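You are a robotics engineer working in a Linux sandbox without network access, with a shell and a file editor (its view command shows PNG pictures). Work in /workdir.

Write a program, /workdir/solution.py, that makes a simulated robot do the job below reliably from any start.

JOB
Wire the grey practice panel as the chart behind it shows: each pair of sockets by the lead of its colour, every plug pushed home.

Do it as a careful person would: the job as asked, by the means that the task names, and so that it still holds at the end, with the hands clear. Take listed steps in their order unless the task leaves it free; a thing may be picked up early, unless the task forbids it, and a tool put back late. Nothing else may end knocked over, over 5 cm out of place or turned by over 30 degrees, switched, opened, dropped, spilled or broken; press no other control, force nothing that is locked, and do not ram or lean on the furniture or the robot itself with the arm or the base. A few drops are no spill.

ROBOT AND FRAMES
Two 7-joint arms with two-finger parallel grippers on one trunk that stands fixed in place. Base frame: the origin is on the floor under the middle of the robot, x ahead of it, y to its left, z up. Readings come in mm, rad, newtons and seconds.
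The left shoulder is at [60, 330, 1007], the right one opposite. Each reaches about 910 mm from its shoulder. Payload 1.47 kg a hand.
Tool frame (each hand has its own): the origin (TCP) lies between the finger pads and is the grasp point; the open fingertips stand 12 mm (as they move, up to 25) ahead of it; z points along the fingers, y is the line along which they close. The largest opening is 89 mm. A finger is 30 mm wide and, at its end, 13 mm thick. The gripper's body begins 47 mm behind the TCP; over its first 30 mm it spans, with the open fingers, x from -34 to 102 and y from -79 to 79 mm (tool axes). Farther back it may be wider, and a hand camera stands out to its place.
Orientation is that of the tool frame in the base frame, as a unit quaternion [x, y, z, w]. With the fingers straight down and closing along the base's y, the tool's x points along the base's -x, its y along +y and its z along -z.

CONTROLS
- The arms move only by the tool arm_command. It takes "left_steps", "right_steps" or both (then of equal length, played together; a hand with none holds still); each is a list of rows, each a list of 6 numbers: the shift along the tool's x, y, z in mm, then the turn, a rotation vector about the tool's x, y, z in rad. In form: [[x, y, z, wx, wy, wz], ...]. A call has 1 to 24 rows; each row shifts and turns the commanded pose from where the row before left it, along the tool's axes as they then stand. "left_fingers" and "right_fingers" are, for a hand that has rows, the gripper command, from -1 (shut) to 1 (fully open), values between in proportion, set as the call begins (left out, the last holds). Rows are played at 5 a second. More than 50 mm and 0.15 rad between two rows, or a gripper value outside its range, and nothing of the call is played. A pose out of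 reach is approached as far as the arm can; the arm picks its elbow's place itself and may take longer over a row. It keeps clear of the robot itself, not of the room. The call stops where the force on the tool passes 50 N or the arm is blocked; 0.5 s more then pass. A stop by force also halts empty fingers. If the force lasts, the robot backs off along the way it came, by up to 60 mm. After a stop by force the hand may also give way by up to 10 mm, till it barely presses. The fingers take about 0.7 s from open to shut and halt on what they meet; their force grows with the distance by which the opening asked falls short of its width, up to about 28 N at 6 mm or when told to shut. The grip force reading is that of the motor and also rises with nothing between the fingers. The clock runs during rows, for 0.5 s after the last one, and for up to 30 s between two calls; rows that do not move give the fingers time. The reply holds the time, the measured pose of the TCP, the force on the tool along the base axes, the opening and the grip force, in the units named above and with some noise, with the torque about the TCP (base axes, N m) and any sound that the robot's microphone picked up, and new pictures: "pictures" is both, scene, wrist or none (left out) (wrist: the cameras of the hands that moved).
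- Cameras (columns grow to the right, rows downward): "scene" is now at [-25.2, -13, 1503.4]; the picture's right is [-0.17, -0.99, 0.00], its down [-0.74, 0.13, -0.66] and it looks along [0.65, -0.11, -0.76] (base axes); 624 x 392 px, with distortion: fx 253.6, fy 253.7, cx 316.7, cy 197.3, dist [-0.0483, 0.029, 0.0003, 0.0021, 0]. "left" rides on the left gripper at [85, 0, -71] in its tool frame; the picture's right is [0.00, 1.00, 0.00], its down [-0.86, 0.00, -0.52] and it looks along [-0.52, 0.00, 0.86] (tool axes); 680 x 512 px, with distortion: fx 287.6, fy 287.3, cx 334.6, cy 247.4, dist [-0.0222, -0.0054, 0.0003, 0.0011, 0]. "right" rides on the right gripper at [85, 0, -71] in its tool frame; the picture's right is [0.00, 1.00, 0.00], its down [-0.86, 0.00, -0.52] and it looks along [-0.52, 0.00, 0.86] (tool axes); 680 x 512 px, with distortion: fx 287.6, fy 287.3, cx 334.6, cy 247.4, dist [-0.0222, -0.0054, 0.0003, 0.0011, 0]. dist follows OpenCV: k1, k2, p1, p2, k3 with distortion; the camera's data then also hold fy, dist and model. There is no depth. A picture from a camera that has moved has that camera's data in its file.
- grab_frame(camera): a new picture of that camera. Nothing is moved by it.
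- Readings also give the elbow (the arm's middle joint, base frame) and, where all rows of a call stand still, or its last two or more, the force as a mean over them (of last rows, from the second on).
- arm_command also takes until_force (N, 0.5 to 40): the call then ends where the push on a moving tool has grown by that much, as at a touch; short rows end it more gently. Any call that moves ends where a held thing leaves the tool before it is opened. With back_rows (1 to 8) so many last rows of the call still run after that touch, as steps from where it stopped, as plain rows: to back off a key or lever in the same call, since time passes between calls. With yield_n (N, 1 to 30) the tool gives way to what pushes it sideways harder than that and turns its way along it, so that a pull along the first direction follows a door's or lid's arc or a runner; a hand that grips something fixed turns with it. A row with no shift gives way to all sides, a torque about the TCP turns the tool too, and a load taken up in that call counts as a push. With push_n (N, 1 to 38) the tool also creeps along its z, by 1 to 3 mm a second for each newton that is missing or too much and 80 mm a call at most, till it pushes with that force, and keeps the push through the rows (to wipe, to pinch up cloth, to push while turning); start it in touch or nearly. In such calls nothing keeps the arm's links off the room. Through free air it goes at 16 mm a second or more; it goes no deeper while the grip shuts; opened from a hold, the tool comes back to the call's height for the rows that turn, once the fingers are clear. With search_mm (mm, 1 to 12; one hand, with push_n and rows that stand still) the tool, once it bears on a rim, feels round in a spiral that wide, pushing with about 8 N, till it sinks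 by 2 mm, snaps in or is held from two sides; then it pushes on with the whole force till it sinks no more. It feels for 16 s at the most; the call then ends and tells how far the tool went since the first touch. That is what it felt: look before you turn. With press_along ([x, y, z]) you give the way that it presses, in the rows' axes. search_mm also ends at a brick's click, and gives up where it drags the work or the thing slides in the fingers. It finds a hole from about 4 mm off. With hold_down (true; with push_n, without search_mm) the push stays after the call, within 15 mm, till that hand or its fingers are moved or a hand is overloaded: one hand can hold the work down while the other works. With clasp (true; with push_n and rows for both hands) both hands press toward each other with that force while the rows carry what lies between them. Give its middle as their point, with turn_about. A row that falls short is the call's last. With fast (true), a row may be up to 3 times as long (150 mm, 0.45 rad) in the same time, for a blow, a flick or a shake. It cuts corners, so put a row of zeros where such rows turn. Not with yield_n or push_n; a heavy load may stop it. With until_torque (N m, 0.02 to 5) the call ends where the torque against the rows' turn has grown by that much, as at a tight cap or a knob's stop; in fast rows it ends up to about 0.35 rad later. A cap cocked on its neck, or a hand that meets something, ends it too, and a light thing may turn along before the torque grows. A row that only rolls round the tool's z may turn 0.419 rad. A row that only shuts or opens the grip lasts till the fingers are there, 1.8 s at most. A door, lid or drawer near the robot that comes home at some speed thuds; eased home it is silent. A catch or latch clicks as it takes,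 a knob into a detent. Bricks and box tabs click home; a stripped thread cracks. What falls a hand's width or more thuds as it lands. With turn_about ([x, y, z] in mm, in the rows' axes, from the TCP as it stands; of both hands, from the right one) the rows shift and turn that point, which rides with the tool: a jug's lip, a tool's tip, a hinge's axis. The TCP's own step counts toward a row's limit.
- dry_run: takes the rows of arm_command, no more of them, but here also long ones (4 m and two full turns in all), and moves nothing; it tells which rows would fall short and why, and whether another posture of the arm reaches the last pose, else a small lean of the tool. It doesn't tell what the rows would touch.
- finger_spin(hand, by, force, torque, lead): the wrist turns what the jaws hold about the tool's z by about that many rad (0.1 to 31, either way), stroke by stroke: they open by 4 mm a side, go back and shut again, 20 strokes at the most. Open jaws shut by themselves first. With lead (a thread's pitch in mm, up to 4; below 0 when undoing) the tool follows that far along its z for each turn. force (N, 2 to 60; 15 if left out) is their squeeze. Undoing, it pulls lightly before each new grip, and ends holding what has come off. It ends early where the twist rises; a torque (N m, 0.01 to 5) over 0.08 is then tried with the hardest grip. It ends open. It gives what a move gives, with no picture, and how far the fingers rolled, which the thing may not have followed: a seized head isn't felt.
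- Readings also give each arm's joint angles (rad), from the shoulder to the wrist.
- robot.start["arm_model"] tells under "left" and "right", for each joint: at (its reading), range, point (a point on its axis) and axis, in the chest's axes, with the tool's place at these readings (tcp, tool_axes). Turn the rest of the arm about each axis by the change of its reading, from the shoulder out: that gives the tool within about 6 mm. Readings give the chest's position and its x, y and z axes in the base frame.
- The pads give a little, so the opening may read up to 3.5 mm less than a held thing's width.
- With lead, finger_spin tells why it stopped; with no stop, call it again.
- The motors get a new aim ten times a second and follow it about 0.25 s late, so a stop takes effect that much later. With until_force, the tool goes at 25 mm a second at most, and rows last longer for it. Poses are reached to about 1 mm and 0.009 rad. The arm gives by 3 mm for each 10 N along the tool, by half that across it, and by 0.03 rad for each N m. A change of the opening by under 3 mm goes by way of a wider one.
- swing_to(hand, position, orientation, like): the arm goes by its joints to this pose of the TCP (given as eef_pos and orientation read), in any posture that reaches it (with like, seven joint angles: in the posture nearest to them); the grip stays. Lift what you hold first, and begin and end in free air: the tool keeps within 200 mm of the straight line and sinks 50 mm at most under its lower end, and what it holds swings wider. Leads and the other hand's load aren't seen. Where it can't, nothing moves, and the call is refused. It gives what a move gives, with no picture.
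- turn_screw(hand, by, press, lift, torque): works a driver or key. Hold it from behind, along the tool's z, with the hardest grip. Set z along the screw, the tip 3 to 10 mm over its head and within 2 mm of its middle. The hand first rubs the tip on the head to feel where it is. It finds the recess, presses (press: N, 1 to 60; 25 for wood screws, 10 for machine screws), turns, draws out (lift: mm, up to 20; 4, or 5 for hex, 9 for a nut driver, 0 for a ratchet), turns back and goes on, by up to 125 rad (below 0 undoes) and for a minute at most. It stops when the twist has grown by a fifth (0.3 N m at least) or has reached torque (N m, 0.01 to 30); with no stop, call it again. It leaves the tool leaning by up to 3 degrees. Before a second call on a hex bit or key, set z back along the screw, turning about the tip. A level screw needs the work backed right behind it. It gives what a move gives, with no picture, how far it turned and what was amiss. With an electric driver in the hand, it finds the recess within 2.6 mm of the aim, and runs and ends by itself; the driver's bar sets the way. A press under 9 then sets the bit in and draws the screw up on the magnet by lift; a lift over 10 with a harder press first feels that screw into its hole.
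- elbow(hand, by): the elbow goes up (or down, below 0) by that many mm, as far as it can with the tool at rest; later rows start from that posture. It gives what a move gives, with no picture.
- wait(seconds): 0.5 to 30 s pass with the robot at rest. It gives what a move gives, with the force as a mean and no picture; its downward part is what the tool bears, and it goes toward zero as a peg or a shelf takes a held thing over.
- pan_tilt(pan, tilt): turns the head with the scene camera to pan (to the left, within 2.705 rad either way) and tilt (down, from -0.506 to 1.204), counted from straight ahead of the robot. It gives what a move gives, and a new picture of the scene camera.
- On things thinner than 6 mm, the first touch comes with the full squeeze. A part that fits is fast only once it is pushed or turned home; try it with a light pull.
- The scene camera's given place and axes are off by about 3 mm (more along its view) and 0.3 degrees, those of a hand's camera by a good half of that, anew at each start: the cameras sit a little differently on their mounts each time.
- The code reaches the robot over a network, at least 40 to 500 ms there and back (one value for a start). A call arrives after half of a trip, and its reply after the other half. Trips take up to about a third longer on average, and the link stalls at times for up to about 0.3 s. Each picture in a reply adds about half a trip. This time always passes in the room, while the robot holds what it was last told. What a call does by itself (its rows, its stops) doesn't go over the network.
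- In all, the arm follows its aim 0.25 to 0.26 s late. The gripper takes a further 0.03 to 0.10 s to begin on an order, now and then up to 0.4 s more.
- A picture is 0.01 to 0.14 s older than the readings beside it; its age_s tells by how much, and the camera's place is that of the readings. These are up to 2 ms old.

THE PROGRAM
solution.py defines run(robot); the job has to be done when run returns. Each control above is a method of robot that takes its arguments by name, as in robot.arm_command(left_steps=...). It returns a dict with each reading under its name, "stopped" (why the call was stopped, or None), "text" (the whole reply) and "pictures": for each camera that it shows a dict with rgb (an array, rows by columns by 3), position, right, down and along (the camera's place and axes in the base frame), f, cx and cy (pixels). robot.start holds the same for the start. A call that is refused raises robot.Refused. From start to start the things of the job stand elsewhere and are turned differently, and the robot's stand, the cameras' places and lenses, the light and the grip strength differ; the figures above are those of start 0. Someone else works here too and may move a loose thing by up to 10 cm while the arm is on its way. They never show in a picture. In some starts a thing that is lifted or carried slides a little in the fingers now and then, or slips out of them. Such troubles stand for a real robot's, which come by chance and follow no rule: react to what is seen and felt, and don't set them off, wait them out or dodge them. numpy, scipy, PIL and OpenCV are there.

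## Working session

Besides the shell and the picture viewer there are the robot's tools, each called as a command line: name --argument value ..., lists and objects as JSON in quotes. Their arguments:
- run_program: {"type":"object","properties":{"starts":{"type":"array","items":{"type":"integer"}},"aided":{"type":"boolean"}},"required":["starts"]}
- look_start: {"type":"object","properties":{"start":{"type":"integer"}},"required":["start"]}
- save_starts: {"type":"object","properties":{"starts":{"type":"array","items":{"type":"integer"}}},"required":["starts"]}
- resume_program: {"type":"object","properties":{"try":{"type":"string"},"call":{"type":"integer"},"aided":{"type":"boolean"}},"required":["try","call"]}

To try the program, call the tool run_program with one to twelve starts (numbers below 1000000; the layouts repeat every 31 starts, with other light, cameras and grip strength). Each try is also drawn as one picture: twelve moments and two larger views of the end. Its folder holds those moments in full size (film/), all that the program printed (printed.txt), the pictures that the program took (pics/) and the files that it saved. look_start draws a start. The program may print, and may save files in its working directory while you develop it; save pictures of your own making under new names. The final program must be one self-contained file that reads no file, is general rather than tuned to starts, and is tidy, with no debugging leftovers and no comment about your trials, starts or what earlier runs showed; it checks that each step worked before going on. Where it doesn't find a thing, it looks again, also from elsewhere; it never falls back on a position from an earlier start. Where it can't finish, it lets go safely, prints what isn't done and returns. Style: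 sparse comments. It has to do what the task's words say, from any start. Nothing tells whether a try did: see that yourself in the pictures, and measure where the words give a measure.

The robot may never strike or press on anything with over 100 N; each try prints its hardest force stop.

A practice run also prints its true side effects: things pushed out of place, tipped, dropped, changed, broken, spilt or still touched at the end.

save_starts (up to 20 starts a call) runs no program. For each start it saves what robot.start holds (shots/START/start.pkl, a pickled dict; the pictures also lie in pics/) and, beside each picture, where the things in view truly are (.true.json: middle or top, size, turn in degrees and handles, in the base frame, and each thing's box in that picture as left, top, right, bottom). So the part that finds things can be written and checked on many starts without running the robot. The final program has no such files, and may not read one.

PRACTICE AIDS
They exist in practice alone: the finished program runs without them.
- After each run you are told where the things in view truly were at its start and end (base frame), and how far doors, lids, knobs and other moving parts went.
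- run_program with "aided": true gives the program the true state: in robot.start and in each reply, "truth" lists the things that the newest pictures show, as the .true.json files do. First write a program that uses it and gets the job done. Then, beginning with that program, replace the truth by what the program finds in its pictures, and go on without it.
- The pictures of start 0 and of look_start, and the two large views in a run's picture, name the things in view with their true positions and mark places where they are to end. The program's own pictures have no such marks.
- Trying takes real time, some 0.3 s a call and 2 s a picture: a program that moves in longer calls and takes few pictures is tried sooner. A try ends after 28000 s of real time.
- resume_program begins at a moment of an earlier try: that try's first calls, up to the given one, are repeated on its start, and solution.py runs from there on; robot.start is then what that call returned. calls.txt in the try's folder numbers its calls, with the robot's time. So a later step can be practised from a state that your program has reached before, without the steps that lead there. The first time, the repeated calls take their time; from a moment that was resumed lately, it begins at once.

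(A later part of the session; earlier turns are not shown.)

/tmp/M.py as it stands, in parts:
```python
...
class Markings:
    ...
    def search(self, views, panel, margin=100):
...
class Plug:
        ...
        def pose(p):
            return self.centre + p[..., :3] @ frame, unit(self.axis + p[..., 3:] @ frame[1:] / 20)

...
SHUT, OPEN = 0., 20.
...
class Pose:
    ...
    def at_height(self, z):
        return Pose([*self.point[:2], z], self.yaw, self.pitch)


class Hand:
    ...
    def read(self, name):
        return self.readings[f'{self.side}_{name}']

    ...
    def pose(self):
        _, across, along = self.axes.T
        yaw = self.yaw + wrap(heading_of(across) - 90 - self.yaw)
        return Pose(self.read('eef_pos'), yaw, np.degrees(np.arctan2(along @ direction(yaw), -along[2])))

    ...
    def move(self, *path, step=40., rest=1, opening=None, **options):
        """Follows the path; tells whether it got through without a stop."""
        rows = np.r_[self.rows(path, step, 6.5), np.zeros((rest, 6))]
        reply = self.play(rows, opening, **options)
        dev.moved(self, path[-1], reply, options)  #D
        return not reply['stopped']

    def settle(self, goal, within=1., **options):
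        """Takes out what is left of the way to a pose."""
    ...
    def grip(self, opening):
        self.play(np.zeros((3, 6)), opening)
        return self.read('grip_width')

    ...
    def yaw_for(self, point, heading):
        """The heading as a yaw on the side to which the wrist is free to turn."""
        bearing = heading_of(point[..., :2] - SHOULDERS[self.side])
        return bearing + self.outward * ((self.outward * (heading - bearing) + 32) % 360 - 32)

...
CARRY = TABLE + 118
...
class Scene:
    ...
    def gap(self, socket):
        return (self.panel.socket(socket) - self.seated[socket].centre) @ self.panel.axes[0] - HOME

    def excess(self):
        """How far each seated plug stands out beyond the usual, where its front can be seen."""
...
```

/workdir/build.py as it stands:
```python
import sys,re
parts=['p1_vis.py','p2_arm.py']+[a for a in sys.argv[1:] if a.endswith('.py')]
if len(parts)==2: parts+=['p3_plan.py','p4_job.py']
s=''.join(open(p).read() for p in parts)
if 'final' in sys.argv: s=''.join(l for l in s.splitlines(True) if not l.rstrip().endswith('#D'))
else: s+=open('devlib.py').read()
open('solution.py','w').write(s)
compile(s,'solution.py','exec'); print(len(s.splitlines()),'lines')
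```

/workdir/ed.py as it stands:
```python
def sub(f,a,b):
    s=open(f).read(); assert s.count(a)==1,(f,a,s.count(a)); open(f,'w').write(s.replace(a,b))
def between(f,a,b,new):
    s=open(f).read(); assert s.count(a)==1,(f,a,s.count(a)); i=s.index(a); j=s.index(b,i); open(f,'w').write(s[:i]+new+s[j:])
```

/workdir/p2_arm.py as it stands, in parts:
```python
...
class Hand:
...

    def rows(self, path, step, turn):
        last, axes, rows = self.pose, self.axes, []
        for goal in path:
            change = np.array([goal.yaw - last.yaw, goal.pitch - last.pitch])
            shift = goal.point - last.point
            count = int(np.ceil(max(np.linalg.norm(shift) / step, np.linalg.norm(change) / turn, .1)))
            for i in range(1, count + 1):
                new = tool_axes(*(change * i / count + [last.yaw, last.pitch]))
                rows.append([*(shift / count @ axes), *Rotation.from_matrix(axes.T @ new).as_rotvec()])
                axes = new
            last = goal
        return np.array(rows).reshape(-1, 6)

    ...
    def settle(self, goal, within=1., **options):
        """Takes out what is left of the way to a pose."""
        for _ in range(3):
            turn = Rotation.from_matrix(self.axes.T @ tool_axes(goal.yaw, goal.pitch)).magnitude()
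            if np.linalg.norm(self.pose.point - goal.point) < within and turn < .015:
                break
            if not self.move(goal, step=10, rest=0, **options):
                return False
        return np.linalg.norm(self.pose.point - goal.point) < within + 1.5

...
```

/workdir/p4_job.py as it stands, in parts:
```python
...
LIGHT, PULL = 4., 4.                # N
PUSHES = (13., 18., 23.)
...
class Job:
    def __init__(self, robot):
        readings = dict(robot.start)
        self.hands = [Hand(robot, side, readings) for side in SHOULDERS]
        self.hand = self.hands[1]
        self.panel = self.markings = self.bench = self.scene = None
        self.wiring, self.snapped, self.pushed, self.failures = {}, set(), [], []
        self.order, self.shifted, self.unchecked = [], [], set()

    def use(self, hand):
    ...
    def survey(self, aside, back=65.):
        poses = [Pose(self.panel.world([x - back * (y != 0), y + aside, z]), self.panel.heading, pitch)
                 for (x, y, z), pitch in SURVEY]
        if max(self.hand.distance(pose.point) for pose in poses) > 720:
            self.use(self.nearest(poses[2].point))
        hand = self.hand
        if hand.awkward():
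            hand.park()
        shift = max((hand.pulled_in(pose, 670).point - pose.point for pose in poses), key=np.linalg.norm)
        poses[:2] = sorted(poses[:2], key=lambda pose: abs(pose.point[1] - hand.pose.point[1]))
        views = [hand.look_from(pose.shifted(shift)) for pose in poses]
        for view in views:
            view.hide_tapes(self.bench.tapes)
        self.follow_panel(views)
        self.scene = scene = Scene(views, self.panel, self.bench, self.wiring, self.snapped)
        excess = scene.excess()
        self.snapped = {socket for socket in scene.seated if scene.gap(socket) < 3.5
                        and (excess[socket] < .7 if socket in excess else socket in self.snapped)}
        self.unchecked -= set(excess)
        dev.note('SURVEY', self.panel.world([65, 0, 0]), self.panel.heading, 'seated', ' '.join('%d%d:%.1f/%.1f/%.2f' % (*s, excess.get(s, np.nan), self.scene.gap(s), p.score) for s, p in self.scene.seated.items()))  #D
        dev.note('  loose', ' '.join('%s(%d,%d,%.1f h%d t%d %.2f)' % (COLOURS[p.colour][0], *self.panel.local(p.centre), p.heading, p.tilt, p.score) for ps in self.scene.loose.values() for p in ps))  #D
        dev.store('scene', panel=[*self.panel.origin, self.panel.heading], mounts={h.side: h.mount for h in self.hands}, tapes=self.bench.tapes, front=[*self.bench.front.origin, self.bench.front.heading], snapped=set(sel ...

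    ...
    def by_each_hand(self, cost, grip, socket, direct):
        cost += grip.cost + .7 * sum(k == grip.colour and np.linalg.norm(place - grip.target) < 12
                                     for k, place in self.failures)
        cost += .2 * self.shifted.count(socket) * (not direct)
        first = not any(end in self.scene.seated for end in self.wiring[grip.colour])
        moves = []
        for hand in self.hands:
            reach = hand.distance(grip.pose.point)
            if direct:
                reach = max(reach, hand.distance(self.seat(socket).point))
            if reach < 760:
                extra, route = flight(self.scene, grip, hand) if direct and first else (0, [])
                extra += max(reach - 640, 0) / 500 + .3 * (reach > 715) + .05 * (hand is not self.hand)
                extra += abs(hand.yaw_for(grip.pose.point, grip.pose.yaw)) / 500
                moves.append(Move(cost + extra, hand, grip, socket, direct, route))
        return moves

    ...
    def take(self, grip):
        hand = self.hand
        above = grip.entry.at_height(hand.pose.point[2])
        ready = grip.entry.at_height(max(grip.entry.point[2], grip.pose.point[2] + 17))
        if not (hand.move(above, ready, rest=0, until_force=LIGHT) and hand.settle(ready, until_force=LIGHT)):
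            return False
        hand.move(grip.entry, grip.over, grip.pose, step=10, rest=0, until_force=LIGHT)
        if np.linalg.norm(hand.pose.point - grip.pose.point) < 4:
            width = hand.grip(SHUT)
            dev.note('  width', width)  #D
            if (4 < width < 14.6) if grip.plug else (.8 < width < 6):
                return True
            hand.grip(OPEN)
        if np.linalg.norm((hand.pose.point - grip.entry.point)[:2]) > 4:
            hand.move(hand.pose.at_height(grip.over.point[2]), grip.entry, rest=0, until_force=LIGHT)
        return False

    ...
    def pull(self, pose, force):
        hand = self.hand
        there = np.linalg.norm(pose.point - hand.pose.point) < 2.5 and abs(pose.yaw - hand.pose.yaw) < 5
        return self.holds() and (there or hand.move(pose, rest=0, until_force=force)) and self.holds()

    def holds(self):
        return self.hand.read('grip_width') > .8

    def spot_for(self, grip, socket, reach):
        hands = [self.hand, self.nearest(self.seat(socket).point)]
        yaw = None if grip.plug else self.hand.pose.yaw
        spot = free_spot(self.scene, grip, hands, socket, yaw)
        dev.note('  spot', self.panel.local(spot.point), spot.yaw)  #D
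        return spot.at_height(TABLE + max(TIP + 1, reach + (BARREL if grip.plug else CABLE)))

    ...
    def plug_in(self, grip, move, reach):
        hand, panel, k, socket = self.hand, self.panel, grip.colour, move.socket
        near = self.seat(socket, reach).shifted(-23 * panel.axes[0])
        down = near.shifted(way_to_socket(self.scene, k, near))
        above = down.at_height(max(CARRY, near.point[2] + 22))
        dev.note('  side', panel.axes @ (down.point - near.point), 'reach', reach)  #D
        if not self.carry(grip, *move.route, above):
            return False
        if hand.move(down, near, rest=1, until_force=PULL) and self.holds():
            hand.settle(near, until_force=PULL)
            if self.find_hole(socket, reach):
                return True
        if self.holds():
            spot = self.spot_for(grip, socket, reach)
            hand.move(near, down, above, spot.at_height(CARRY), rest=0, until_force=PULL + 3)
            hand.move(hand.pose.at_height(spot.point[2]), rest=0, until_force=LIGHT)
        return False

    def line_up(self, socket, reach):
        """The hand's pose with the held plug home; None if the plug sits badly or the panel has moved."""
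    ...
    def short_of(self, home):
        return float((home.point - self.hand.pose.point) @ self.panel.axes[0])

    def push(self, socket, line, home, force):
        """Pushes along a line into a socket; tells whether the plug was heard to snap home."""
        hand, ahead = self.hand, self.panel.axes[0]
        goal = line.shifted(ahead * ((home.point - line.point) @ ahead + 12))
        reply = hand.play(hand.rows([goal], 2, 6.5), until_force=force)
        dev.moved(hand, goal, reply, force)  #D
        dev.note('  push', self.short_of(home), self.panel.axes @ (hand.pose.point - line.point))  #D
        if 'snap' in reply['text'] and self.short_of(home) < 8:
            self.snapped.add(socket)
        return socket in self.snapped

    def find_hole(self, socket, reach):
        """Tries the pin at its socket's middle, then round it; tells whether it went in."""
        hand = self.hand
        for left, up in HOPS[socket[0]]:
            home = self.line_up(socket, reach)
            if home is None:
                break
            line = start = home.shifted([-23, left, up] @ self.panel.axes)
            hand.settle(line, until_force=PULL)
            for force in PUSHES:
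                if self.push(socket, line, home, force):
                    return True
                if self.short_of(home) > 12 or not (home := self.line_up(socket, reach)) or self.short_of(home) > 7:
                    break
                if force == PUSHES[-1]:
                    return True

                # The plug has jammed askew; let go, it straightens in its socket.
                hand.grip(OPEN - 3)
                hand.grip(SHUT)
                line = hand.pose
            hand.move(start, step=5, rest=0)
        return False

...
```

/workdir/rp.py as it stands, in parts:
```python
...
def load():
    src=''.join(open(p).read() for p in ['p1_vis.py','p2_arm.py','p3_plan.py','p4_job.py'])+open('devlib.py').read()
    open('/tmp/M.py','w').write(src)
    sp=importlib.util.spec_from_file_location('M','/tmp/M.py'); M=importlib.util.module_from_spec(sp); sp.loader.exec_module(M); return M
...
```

View /workdir/v/a.png

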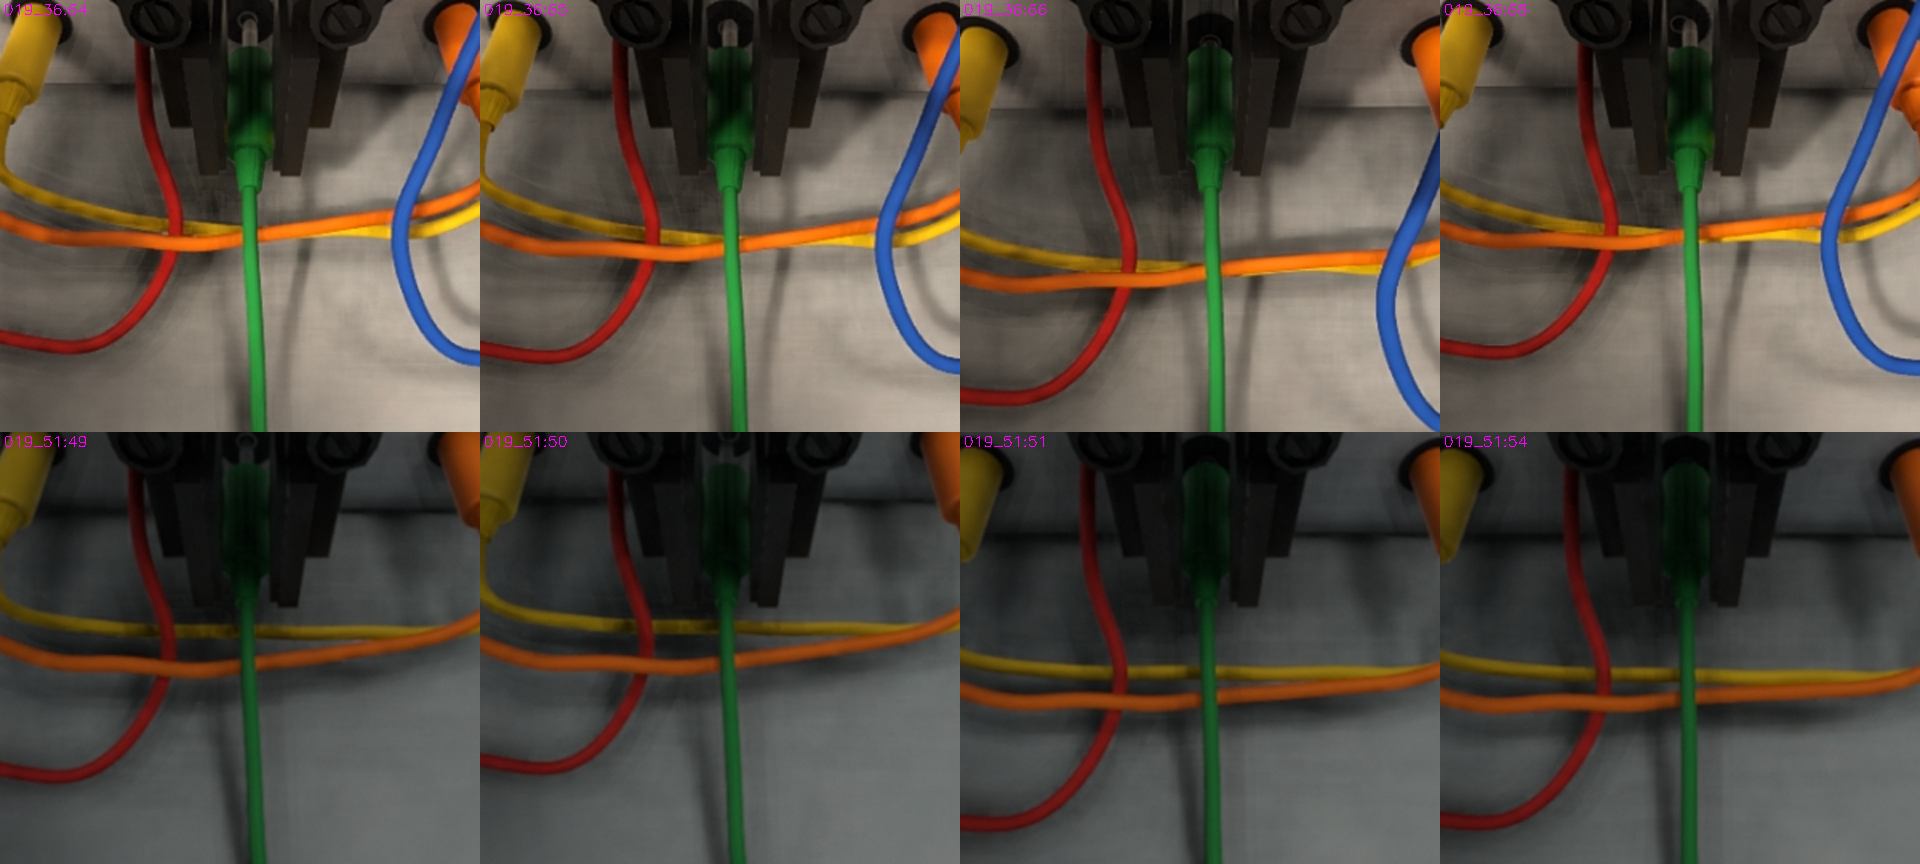

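```bash
cd /workdir && mkdir -p old019 && cp p?_*.py old019/ && python3 - <<'E'
from ed import *
f='p4_job.py'
sub(f,"""        self.wiring, self.snapped, self.pushed, self.failures = {}, set(), [], []
        self.order, self.shifted, self.unchecked = [], [], set()
""","""        self.wiring, self.order = {}, []
        self.heard, self.snapped, self.unchecked = set(), set(), set()
        self.pushed, self.shifted, self.failures = [], [], []
""")
sub(f,"""        self.snapped = {socket for socket in scene.seated if scene.gap(socket) < 3.5
                        and (excess[socket] < .7 if socket in excess else socket in self.snapped)}
""","""        flush = {socket for socket in excess if excess[socket] < (1.5 if socket in self.pushed else .7)}
        self.snapped = {socket for socket in flush | (self.snapped - set(excess))
                        if socket in self.heard and socket in scene.seated and scene.gap(socket) < 3.5}
""")
sub(f,"""        first = not any(end in self.scene.seated for end in self.wiring[grip.colour])
        moves = []
""","""        ends = self.wiring[grip.colour]
        first = not any(end in self.scene.seated for end in ends)

        # A twisted lead hangs close to the face, where a later plug would pinch it.
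        left, right = sorted(col for _, col in ends)
        overhangs = not first and any((0, col) not in self.scene.seated for col in range(left, right + 1))
        moves = []
""")
sub(f,"""                extra += abs(hand.yaw_for(grip.pose.point, grip.pose.yaw)) / 500
""","""                turn = abs(hand.yaw_for(grip.pose.point, grip.pose.yaw) - self.panel.heading)
                extra += turn / 500 + 2 * (turn > 200 and overhangs and grip.plug is not None)
""")
sub(f,"""        if hand.move(down, near, rest=1, until_force=PULL) and self.holds():
            hand.settle(near, until_force=PULL)
            if self.find_hole(socket, reach):
                return True
        if self.holds():
            spot = self.spot_for(grip, socket, reach)
            hand.move(near, down, above, spot.at_height(CARRY), rest=0, until_force=PULL + 3)
""","""        if (hand.move(down, near, until_force=PULL) and self.holds() and hand.settle(near, until_force=PULL)
                and self.find_hole(socket, reach)):
            return True
        if self.holds():
            spot = self.spot_for(grip, socket, reach)
            way_out = [near, down] if hand.pose.point[2] < near.point[2] + 10 else []
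            hand.move(*way_out, above, spot.at_height(CARRY), rest=0, until_force=PULL + 3)
""")
sub(f,"""            self.snapped.add(socket)
        return""","""            self.heard.add(socket)
            self.snapped.add(socket)
        return""")
sub(f,"""            hand.settle(line, until_force=PULL)
            for force in PUSHES:
                if self.push(socket, line, home, force):
                    return True
                if self.short_of(home) > 12 or not (home := self.line_up(socket, reach)) or self.short_of(home) > 7:
                    break
""","""            if not hand.settle(line, until_force=PULL):
                continue
            for force in PUSHES:
                if self.push(socket, line, home, force):
                    return True
                if self.short_of(home) > 12 or not (home := self.line_up(socket, reach)) or self.short_of(home) > 9.5:
                    break
""")
sub(f,"""                hand.grip(SHUT)
                line = hand.pose
""","""                if hand.grip(SHUT) < 11:
                    return False
                line = hand.pose
""")
E
python3 - <<'E'
# how often would the settle checks have failed in old logs?
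import glob,re,numpy as np
for b in ('016','019'):
  for d in sorted(glob.glob(f'/workdir/runs/{b}_start*')):
    L=open(d+'/notes.txt').read().split('\n')
    for i,l in enumerate(L):
        if ' hold ' in l or re.search(r'13.00',l) and ' mv ' in l:
            p=L[i-1]
            if ' mv ' in p and 'until_force' in p and ': 4.0}' in p:
                e=np.array(re.search(r'err \[([^\]]*)\]',p).group(1).split(),float)
                if np.linalg.norm(e)>2.2 or 'stopped' in p: print(d[-11:],p[:170])
E
```

```text
016_start33 [204 t529 p39]   mv l [591.5  52.  878. ] 1 err [-0.   1.8 -1.5] 0.2 F [ 0.5  0.1 -0.5] w 13.00 {'until_force': 4.0}  
016_start34 [47 t107 p14]   mv l [ 417.9 -141.1 1112. ] 13 err [-2.3  0.9 -3.3] 0.4 F [-0.1  0.4  0. ] w 13.00 {'until_force': 4.0}  
016_start34 [48 t108 p14]   mv l [ 417.7 -154.7 1112. ] -1 err [ 2.4 -0.3  1.2] -0.0 F [-0.2 -0.6 -0.2] w 13.00 {'until_force': 4.0}  
016_start34 [49 t120 p14]   mv l [ 467.4  100.8 1112. ] -1 err [4.6 0.6 0.2] 0.1 F [-0.8 -0.1  1. ] w 13.00 {'until_force': 4.0}  
016_start34 [51 t133 p14]   mv l [455.3 -69.7 890. ] -1 err [-5.3 -2.4  0.6] -0.5 F [-0.3 -0.1 -0.5] w 13.00 {'until_force': 4.0}  
016_start34 [52 t138 p14]   mv l [547.5 -95.1 858. ] -1 err [ 1.8  2.3 -3.7] -0.0 F [-0.2 -0.8 -1.2] w 13.00 {'until_force': 4.0}  
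016_start34 [53 t142 p14]   mv l [547.5 -95.1 791.2] -1 err [0.7 0.3 2.3] -0.0 F [-0.2 -0.  -0.1] w 13.00 {'until_force': 4.0}  
016_start34 [268 t688 p51]   mv l [409.3 -53.6 858. ] 92 err [-1.3  1.8 -0.9] -0.0 F [ 0.  -0.5 -0.6] w 13.00 {'until_force': 4.0}  
016_start35 [51 t121 p14]   mv l [474.2  89.5 890. ] 5 err [-1.7 -3.8 -0.9] -0.0 F [ 1.1  0.1 -1.3] w 13.00 {'until_force': 4.0}  
016_start35 [52 t125 p14]   mv l [568.5  71.6 858. ] 5 err [1.1 0.8 1.9] 0.1 F [-0.4  0.  -1. ] w 13.00 {'until_force': 4.0}  
016_start35 [53 t129 p14]   mv l [568.5  71.6 788.8] 5 err [ 3.   1.6 -0.5] 0.1 F [ 0.2  0.4 -0.5] w 13.00 {'until_force': 4.0}  
016_start41 [272 t610 p48]   mv l [460.7 -21.8 858. ] 19 err [-0.7  3.5  1. ] 0.2 F [0.  0.6 0.1] w 13.00 {'until_force': 4.0}  
016_start41 [274 t614 p48]   mv l [438.1 -76.3 890. ] 20 err [ 2.1 -2.5  1.3] -0.3 F [ 0.  -0.4 -0.2] w 13.00 {'until_force': 4.0}  
016_start41 [275 t624 p48]   mv l [ 438.1  -76.3 1112. ] 20 err [-1.4  3.1 -1.3] 0.1 F [-0.2  0.1 -0.8] w 13.00 {'until_force': 4.0}  
016_start41 [276 t626 p48]   mv l [ 438.2  -95.5 1112. ] 0 err [-0.9 -3.3  0.7] 0.2 F [ 0.1  0.9 -0.6] w 13.00 {'until_force': 4.0}  
016_start41 [277 t638 p48]   mv l [ 485.3  205.1 1112. ] 0 err [ 0.2  2.9 -5.1] -0.0 F [ 0.6 -0.1  0. ] w 13.00 {'until_force': 4.0}  
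016_start41 [278 t640 p48]   mv l [ 485.3  205.1 1077. ] 0 err [ 1.1 -2.4  1.7] -0.0 F [ 0.7  0.4 -0.7] w 13.00 {'until_force': 4.0}  
016_start41 [279 t652 p48]   mv l [476.   16.9 890. ] 0 err [-0.3 -1.1  4.7] -0.0 F [-0.2 -0.2  0.6] w 13.00 {'until_force': 4.0}  
016_start41 [280 t656 p48]   mv l [568.7 -25.6 858. ] 0 err [ 1.3  3.8 -3.7] -0.0 F [ 0.   0.2 -0.5] w 13.00 {'until_force': 4.0}  
016_start41 [281 t661 p48]   mv l [568.6  -9.6 791.2] 0 err [-1.2 -2.3  2.3] -0.1 F [-0.4  0.2  0.5] w 13.00 {'until_force': 4.0}  
016_start43 [202 t512 p39]   mv r [ 656.3 -212.2  876.7] 1 err [ 2.1 -1.3 -1.9] -0.1 F [ 0.  -0.3  0.5] w 13.00 {'until_force': 4.0}  
016_start43 [348 t862 p63]   mv l [444.4  77.6 858. ] 90 err [-1.  -2.2 -0.7] 0.0 F [-0.5  0.5 -0.1] w 13.00 {'until_force': 4.0}  
016_start43 [350 t872 p63]   mv l [652.5 -15.3 877.3] 1 err [-1.2 -0.7  2.2] -0.2 F [-0.6  0.1 -0.8] w 13.00 {'until_force': 4.0}  
016_start45 [77 t173 p19]   mv l [655.  164.  880.3] -1 err [-3.1  3.5  1.6] 0.4 F [-0.1  0.  -0.4] w 13.00 {'until_force': 4.0}  
016_start45 [245 t543 p45]   mv r [ 480.2 -146.7  890. ] 15 err [ 2.3  1.6 -1.7] -0.4 F [ 0.2  0.4 -0.3] w 13.00 {'until_force': 4.0}  
016_start45 [246 t552 p45]   mv r [ 480.2 -146.7 1112. ] 15 err [-0.5 -3.   1.1] 0.1 F [-0.2  0.1 -0.6] w 13.00 {'until_force': 4.0}  
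016_start45 [249 t557 p45]   mv r [ 504.5 -160.4 1077. ] -1 err [0.3 0.1 2.3] -0.3 F [0.7 0.  0.2] w 13.00 {'until_force': 4.0}  
016_start50 [282 t602 p58]   mv l [475.7 -43.1 890. ] -15 err [ 3.5 -1.2 -0.2] 0.0 F [-0.5  0.9 -0.5] w 13.00 {'until_force': 4.0}  
016_start50 [283 t611 p58]   mv l [ 475.7  -43.1 1112. ] -15 err [-1.7  1.7 -3.3] 0.0 F [-0.3 -0.4 -0.8] w 13.00 {'until_force': 4.0}  
016_start50 [284 t612 p58]   mv l [ 475.4  -27.3 1112. ] 1 err [-0.2  0.4  2.6] -0.4 F [-0.2  0.2 -1. ] w 13.00 {'until_force': 4.0}  
016_start50 [285 t623 p58]   mv l [ 506.1  226.7 1112. ] 1 err [-3.1  0.4  1.2] 0.1 F [-0.7 -0.8  0.7] w 13.00 {'until_force': 4.0}  
016_start50 [287 t635 p58]   mv l [498.6  90.9 890. ] 1 err [-1.7 -0.9 -1.4] -0.0 F [ 0.  -1.2 -0.5] w 13.00 {'until_force': 4.0}  
016_start50 [289 t644 p58]   mv l [591.4  73.2 790.7] 1 err [-0.9  3.3  0.6] -0.0 F [ 0.  -0.4  0.3] w 13.00 {'until_force': 4.0}  
016_start60 [322 t736 p58]   mv r [ 586.3 -263.7  858. ] -2 err [1.5 1.6 0.8] -0.0 F [-1.  -0.5  0.3] w 13.00 {'until_force': 4.0}  
016_start60 [323 t737 p58]   mv r [ 564.4 -264.1  858. ] -2 err [-0.  -2.9  1.3] 0.1 F [ 0.2  0.5 -0.5] w 13.00 {'until_force': 4.0}  
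016_start60 [324 t749 p58]   mv r [465.3 -17.3 858. ] 1 err [-0.8 -0.4 -3.1] 0.0 F [ 0.4  0.3 -0.7] w 13.00 {'until_force': 4.0}  
016_start60 [351 t802 p62]   mv l [469.6 -15.7 858. ] 17 err [-1.1  2.6  0.5] 0.0 F [-0.4 -0.2 -0.5] w 13.00 {'until_force': 4.0}  
016_start60 [353 t806 p62]   mv l [445.9 -68.7 890. ] 18 err [ 0.9 -3.1  1.2] 0.4 F [ 0.4  0.3 -0.9] w 13.00 {'until_force': 4.0}  
016_start60 [354 t815 p62]   mv l [ 445.9  -68.7 1112. ] 18 err [1.8 2.9 0.6] -0.0 F [-1.1 -0.2 -1. ] w 13.00 {'until_force': 4.0}  
016_start60 [355 t817 p62]   mv l [ 446.2  -85.2 1112. ] 1 err [-2.5 -0.1  0.2] 0.1 F [0.3 0.3 0.4] w 13.00 {'until_force': 4.0}  
016_start60 [356 t827 p62]   mv l [ 489.5  158.7 1112. ] 1 err [ 2.2  0.7 -1.2] -0.2 F [ 0.  -0.6 -0.2] w 13.00 {'until_force': 4.0}  
016_start60 [360 t849 p62]   mv l [575.  -14.9 790.9] 1 err [ 0.2 -1.3  2.7] -0.2 F [ 0.3  1.  -0.2] w 13.00 {'until_force': 4.0}  
019_start31 [319 t784 p59]   mv r [ 489.9 -283.8  858. ] -13 err [-1.6 -0.5 -2.2] 0.3 F [ 0.2  0.2 -0.6] w 13.00 {'until_force': 4.0}  
019_start31 [326 t819 p59]   mv r [ 503.9 -257.4  890. ] 0 err [-0.5  0.5  2.2] -0.2 F [-0.1  0.2  0.2] w 13.00 {'until_force': 4.0}  
019_start31 [328 t828 p59]   mv r [ 596.6 -283.6  790.1] 0 err [2.7 0.5 0.2] -0.1 F [ 0.1  0.7 -0.4] w 13.00 {'until_force': 4.0}  
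019_start34 [76 t206 p19]   mv r [408.4  55.7 858. ] -275 err [-0.5  3.3  2. ] -0.1 F [0.3 0.5 0.5] w 13.00 {'until_force': 4.0}  
019_start34 [80 t227 p19]   mv r [ 611.5 -294.6  854.9] -0 err [-1.8  2.7 -1.6] -0.6 F [ 0.1 -0.1 -0.1] w 13.00 {'until_force': 4.0}  
019_start34 [81 t228 p19]   mv r [ 611.5 -294.6  854.9] -0 err [-1.7  2.7 -1.5] -0.6 F [ 0.7 -0.6 -0.4] w 13.00 {'until_force': 4.0}  
019_start34 [83 t231 p19]   mv r [ 611.5 -294.6  854.9] -0 err [0.  2.2 0.4] -0.6 F [ 0.1 -0.1  0.3] w 13.00 {'until_force': 4.0}  
019_start34 [87 t235 p20]   mv r [ 610.1 -293.8  855.7] -0 err [-0.6  2.   0.7] -0.6 F [-0.2  0.5  0.3] w 13.00 {'until_force': 4.0}  
019_start34 [110 t291 p24]   mv r [475.8 -66.2 858. ] -6 err [-0.3 -0.2 -2.2] -0.2 F [ 1.  -1.2  0.1] w 13.00 {'until_force': 4.0}  
019_start34 [112 t304 p24]   mv r [ 420.3  -48.6 1112. ] -6 err [ 2.2  2.3 -0.7] -0.0 F [-0.4  0.8  0.8] w 13.00 {'until_force': 4.0}  
019_start34 [115 t316 p24]   mv r [ 464.5 -204.6 1077. ] -0 err [-0.9 -0.3  2.7] -0.4 F [ 0.1 -0.9  0.4] w 13.00 {'until_force': 4.0}  
019_start34 [116 t326 p24]   mv r [455.5 -51.4 890. ] -0 err [ 0.9  0.2 -3.1] 0.0 F [-0.3 -0.4  0. ] w 13.00 {'until_force': 4.0}  
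019_start34 [117 t331 p24]   mv r [548.2 -30.1 858. ] -0 err [-2.5  1.2  0.4] 0.0 F [ 0.6 -0.2 -0.4] w 13.00 {'until_force': 4.0}  
019_start34 [118 t335 p24]   mv r [548.2 -30.1 789.4] -0 err [ 2.5 -1.4  1.4] 0.0 F [ 0.1 -0.2 -0. ] w 13.00 {'until_force': 4.0}  
019_start38 [103 t241 p24]   mv r [ 403.3  -99.7 1112. ] 12 err [-1.6 -1.4 -0.7] 0.4 F [0.2 0.  0.1] w 13.00 {'until_force': 4.0}  
019_start38 [107 t258 p24]   mv r [435.3  -3.7 890. ] 2 err [ 2.4 -0.5  2.5] 0.1 F [-0.9  0.4  0. ] w 13.00 {'until_force': 4.0}  
019_start38 [108 t262 p24]   mv r [526.9  20.7 858. ] 2 err [ 0.4 -2.3 -1.2] -0.4 F [-0.4  0.3 -0.3] w 13.00 {'until_force': 4.0}  
019_start38 [109 t266 p24]   mv r [526.9  20.7 789.6] 2 err [-1.3  1.2 -1.4] 0.1 F [-0.1  0.4 -0.1] w 13.00 {'until_force': 4.0}  
019_start42 [184 t484 p40]   mv r [518.3 -53.1 789. ] 1 err [ 0.6  2.3 -0. ] -0.3 F [ 0.4  0.1 -0.7] w 13.00 {'until_force': 4.0}  
019_start44 [138 t343 p29]   mv r [ 639.4 -138.2  877.1] 3 err [-0.4  2.  -1.6] 0.2 F [-1.1  0.4 -0.5] w 13.00 {'until_force': 4.0}  
019_start47 [339 t816 p64]   mv r [525.2 100.6 788.9] -4 err [  0.2 -13.3  53.1] -0.5 F [-0.5  0.5 -1.1] w 12.60 {'until_force': 4.0}  
019_start47 [344 t820 p65]   mv r [524.4 100.7 787.4] -4 err [  1.8 -12.9  41.3] -1.1 F [0.3 0.4 0.3] w 12.60 {'until_force': 4.0}  
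019_start48 [132 t330 p28]   mv l [443.1 155.  890. ] -5 err [-2.4 -0.6  0.2] 0.1 F [-0.5 -0.5 -0.3] w 13.00 {'until_force': 4.0}  
019_start48 [133 t335 p28]   mv l [537.3 169.6 858. ] -5 err [ 2.7  0.7 -0.5] 0.1 F [ 0.9 -1.1 -1. ] w 13.00 {'until_force': 4.0}  
019_start48 [390 t945 p69]   mv l [602.2 164.7 878. ] -5 err [ 0.7  1.1 -2.6] 0.0 F [-0.4 -0.4 -0.6] w 13.00 {'until_force': 4.0}  
```

```bash
cd /workdir && python3 - <<'E'
from ed import *
f='p4_job.py'
sub(f,"""        if (hand.move(down, near, until_force=PULL) and self.holds() and hand.settle(near, until_force=PULL)
                and self.find_hole(socket, reach)):
            return True
""","""        if hand.move(down, near, until_force=PULL) and self.holds():
            hand.settle(near, until_force=PULL)
            if hand.off(near) < 6 and self.find_hole(socket, reach):
                return True
""")
sub(f,"""            if not hand.settle(line, until_force=PULL):
                continue
""","""            hand.settle(line, until_force=PULL)
            if hand.off(line) > 5:
                continue
""")
sub(f,"if np.linalg.norm(hand.pose.point - grip.pose.point) < 4:","if hand.off(grip.pose) < 4:")
sub(f,"there = np.linalg.norm(pose.point - hand.pose.point) < 2.5 and","there = hand.off(pose) < 2.5 and")
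f='p2_arm.py'
sub(f,"""    def rows(self, path, step, turn):
""","""    def off(self, pose):
        return float(np.linalg.norm(self.pose.point - pose.point))

    def rows(self, path, step, turn):
""")
sub(f,"if np.linalg.norm(self.pose.point - goal.point) < within and turn","if self.off(goal) < within and turn")
sub(f,"return np.linalg.norm(self.pose.point - goal.point) < within + 1.5","return self.off(goal) < within + 1.5")
E
python3 build.py
```

```text
1602 lines
```

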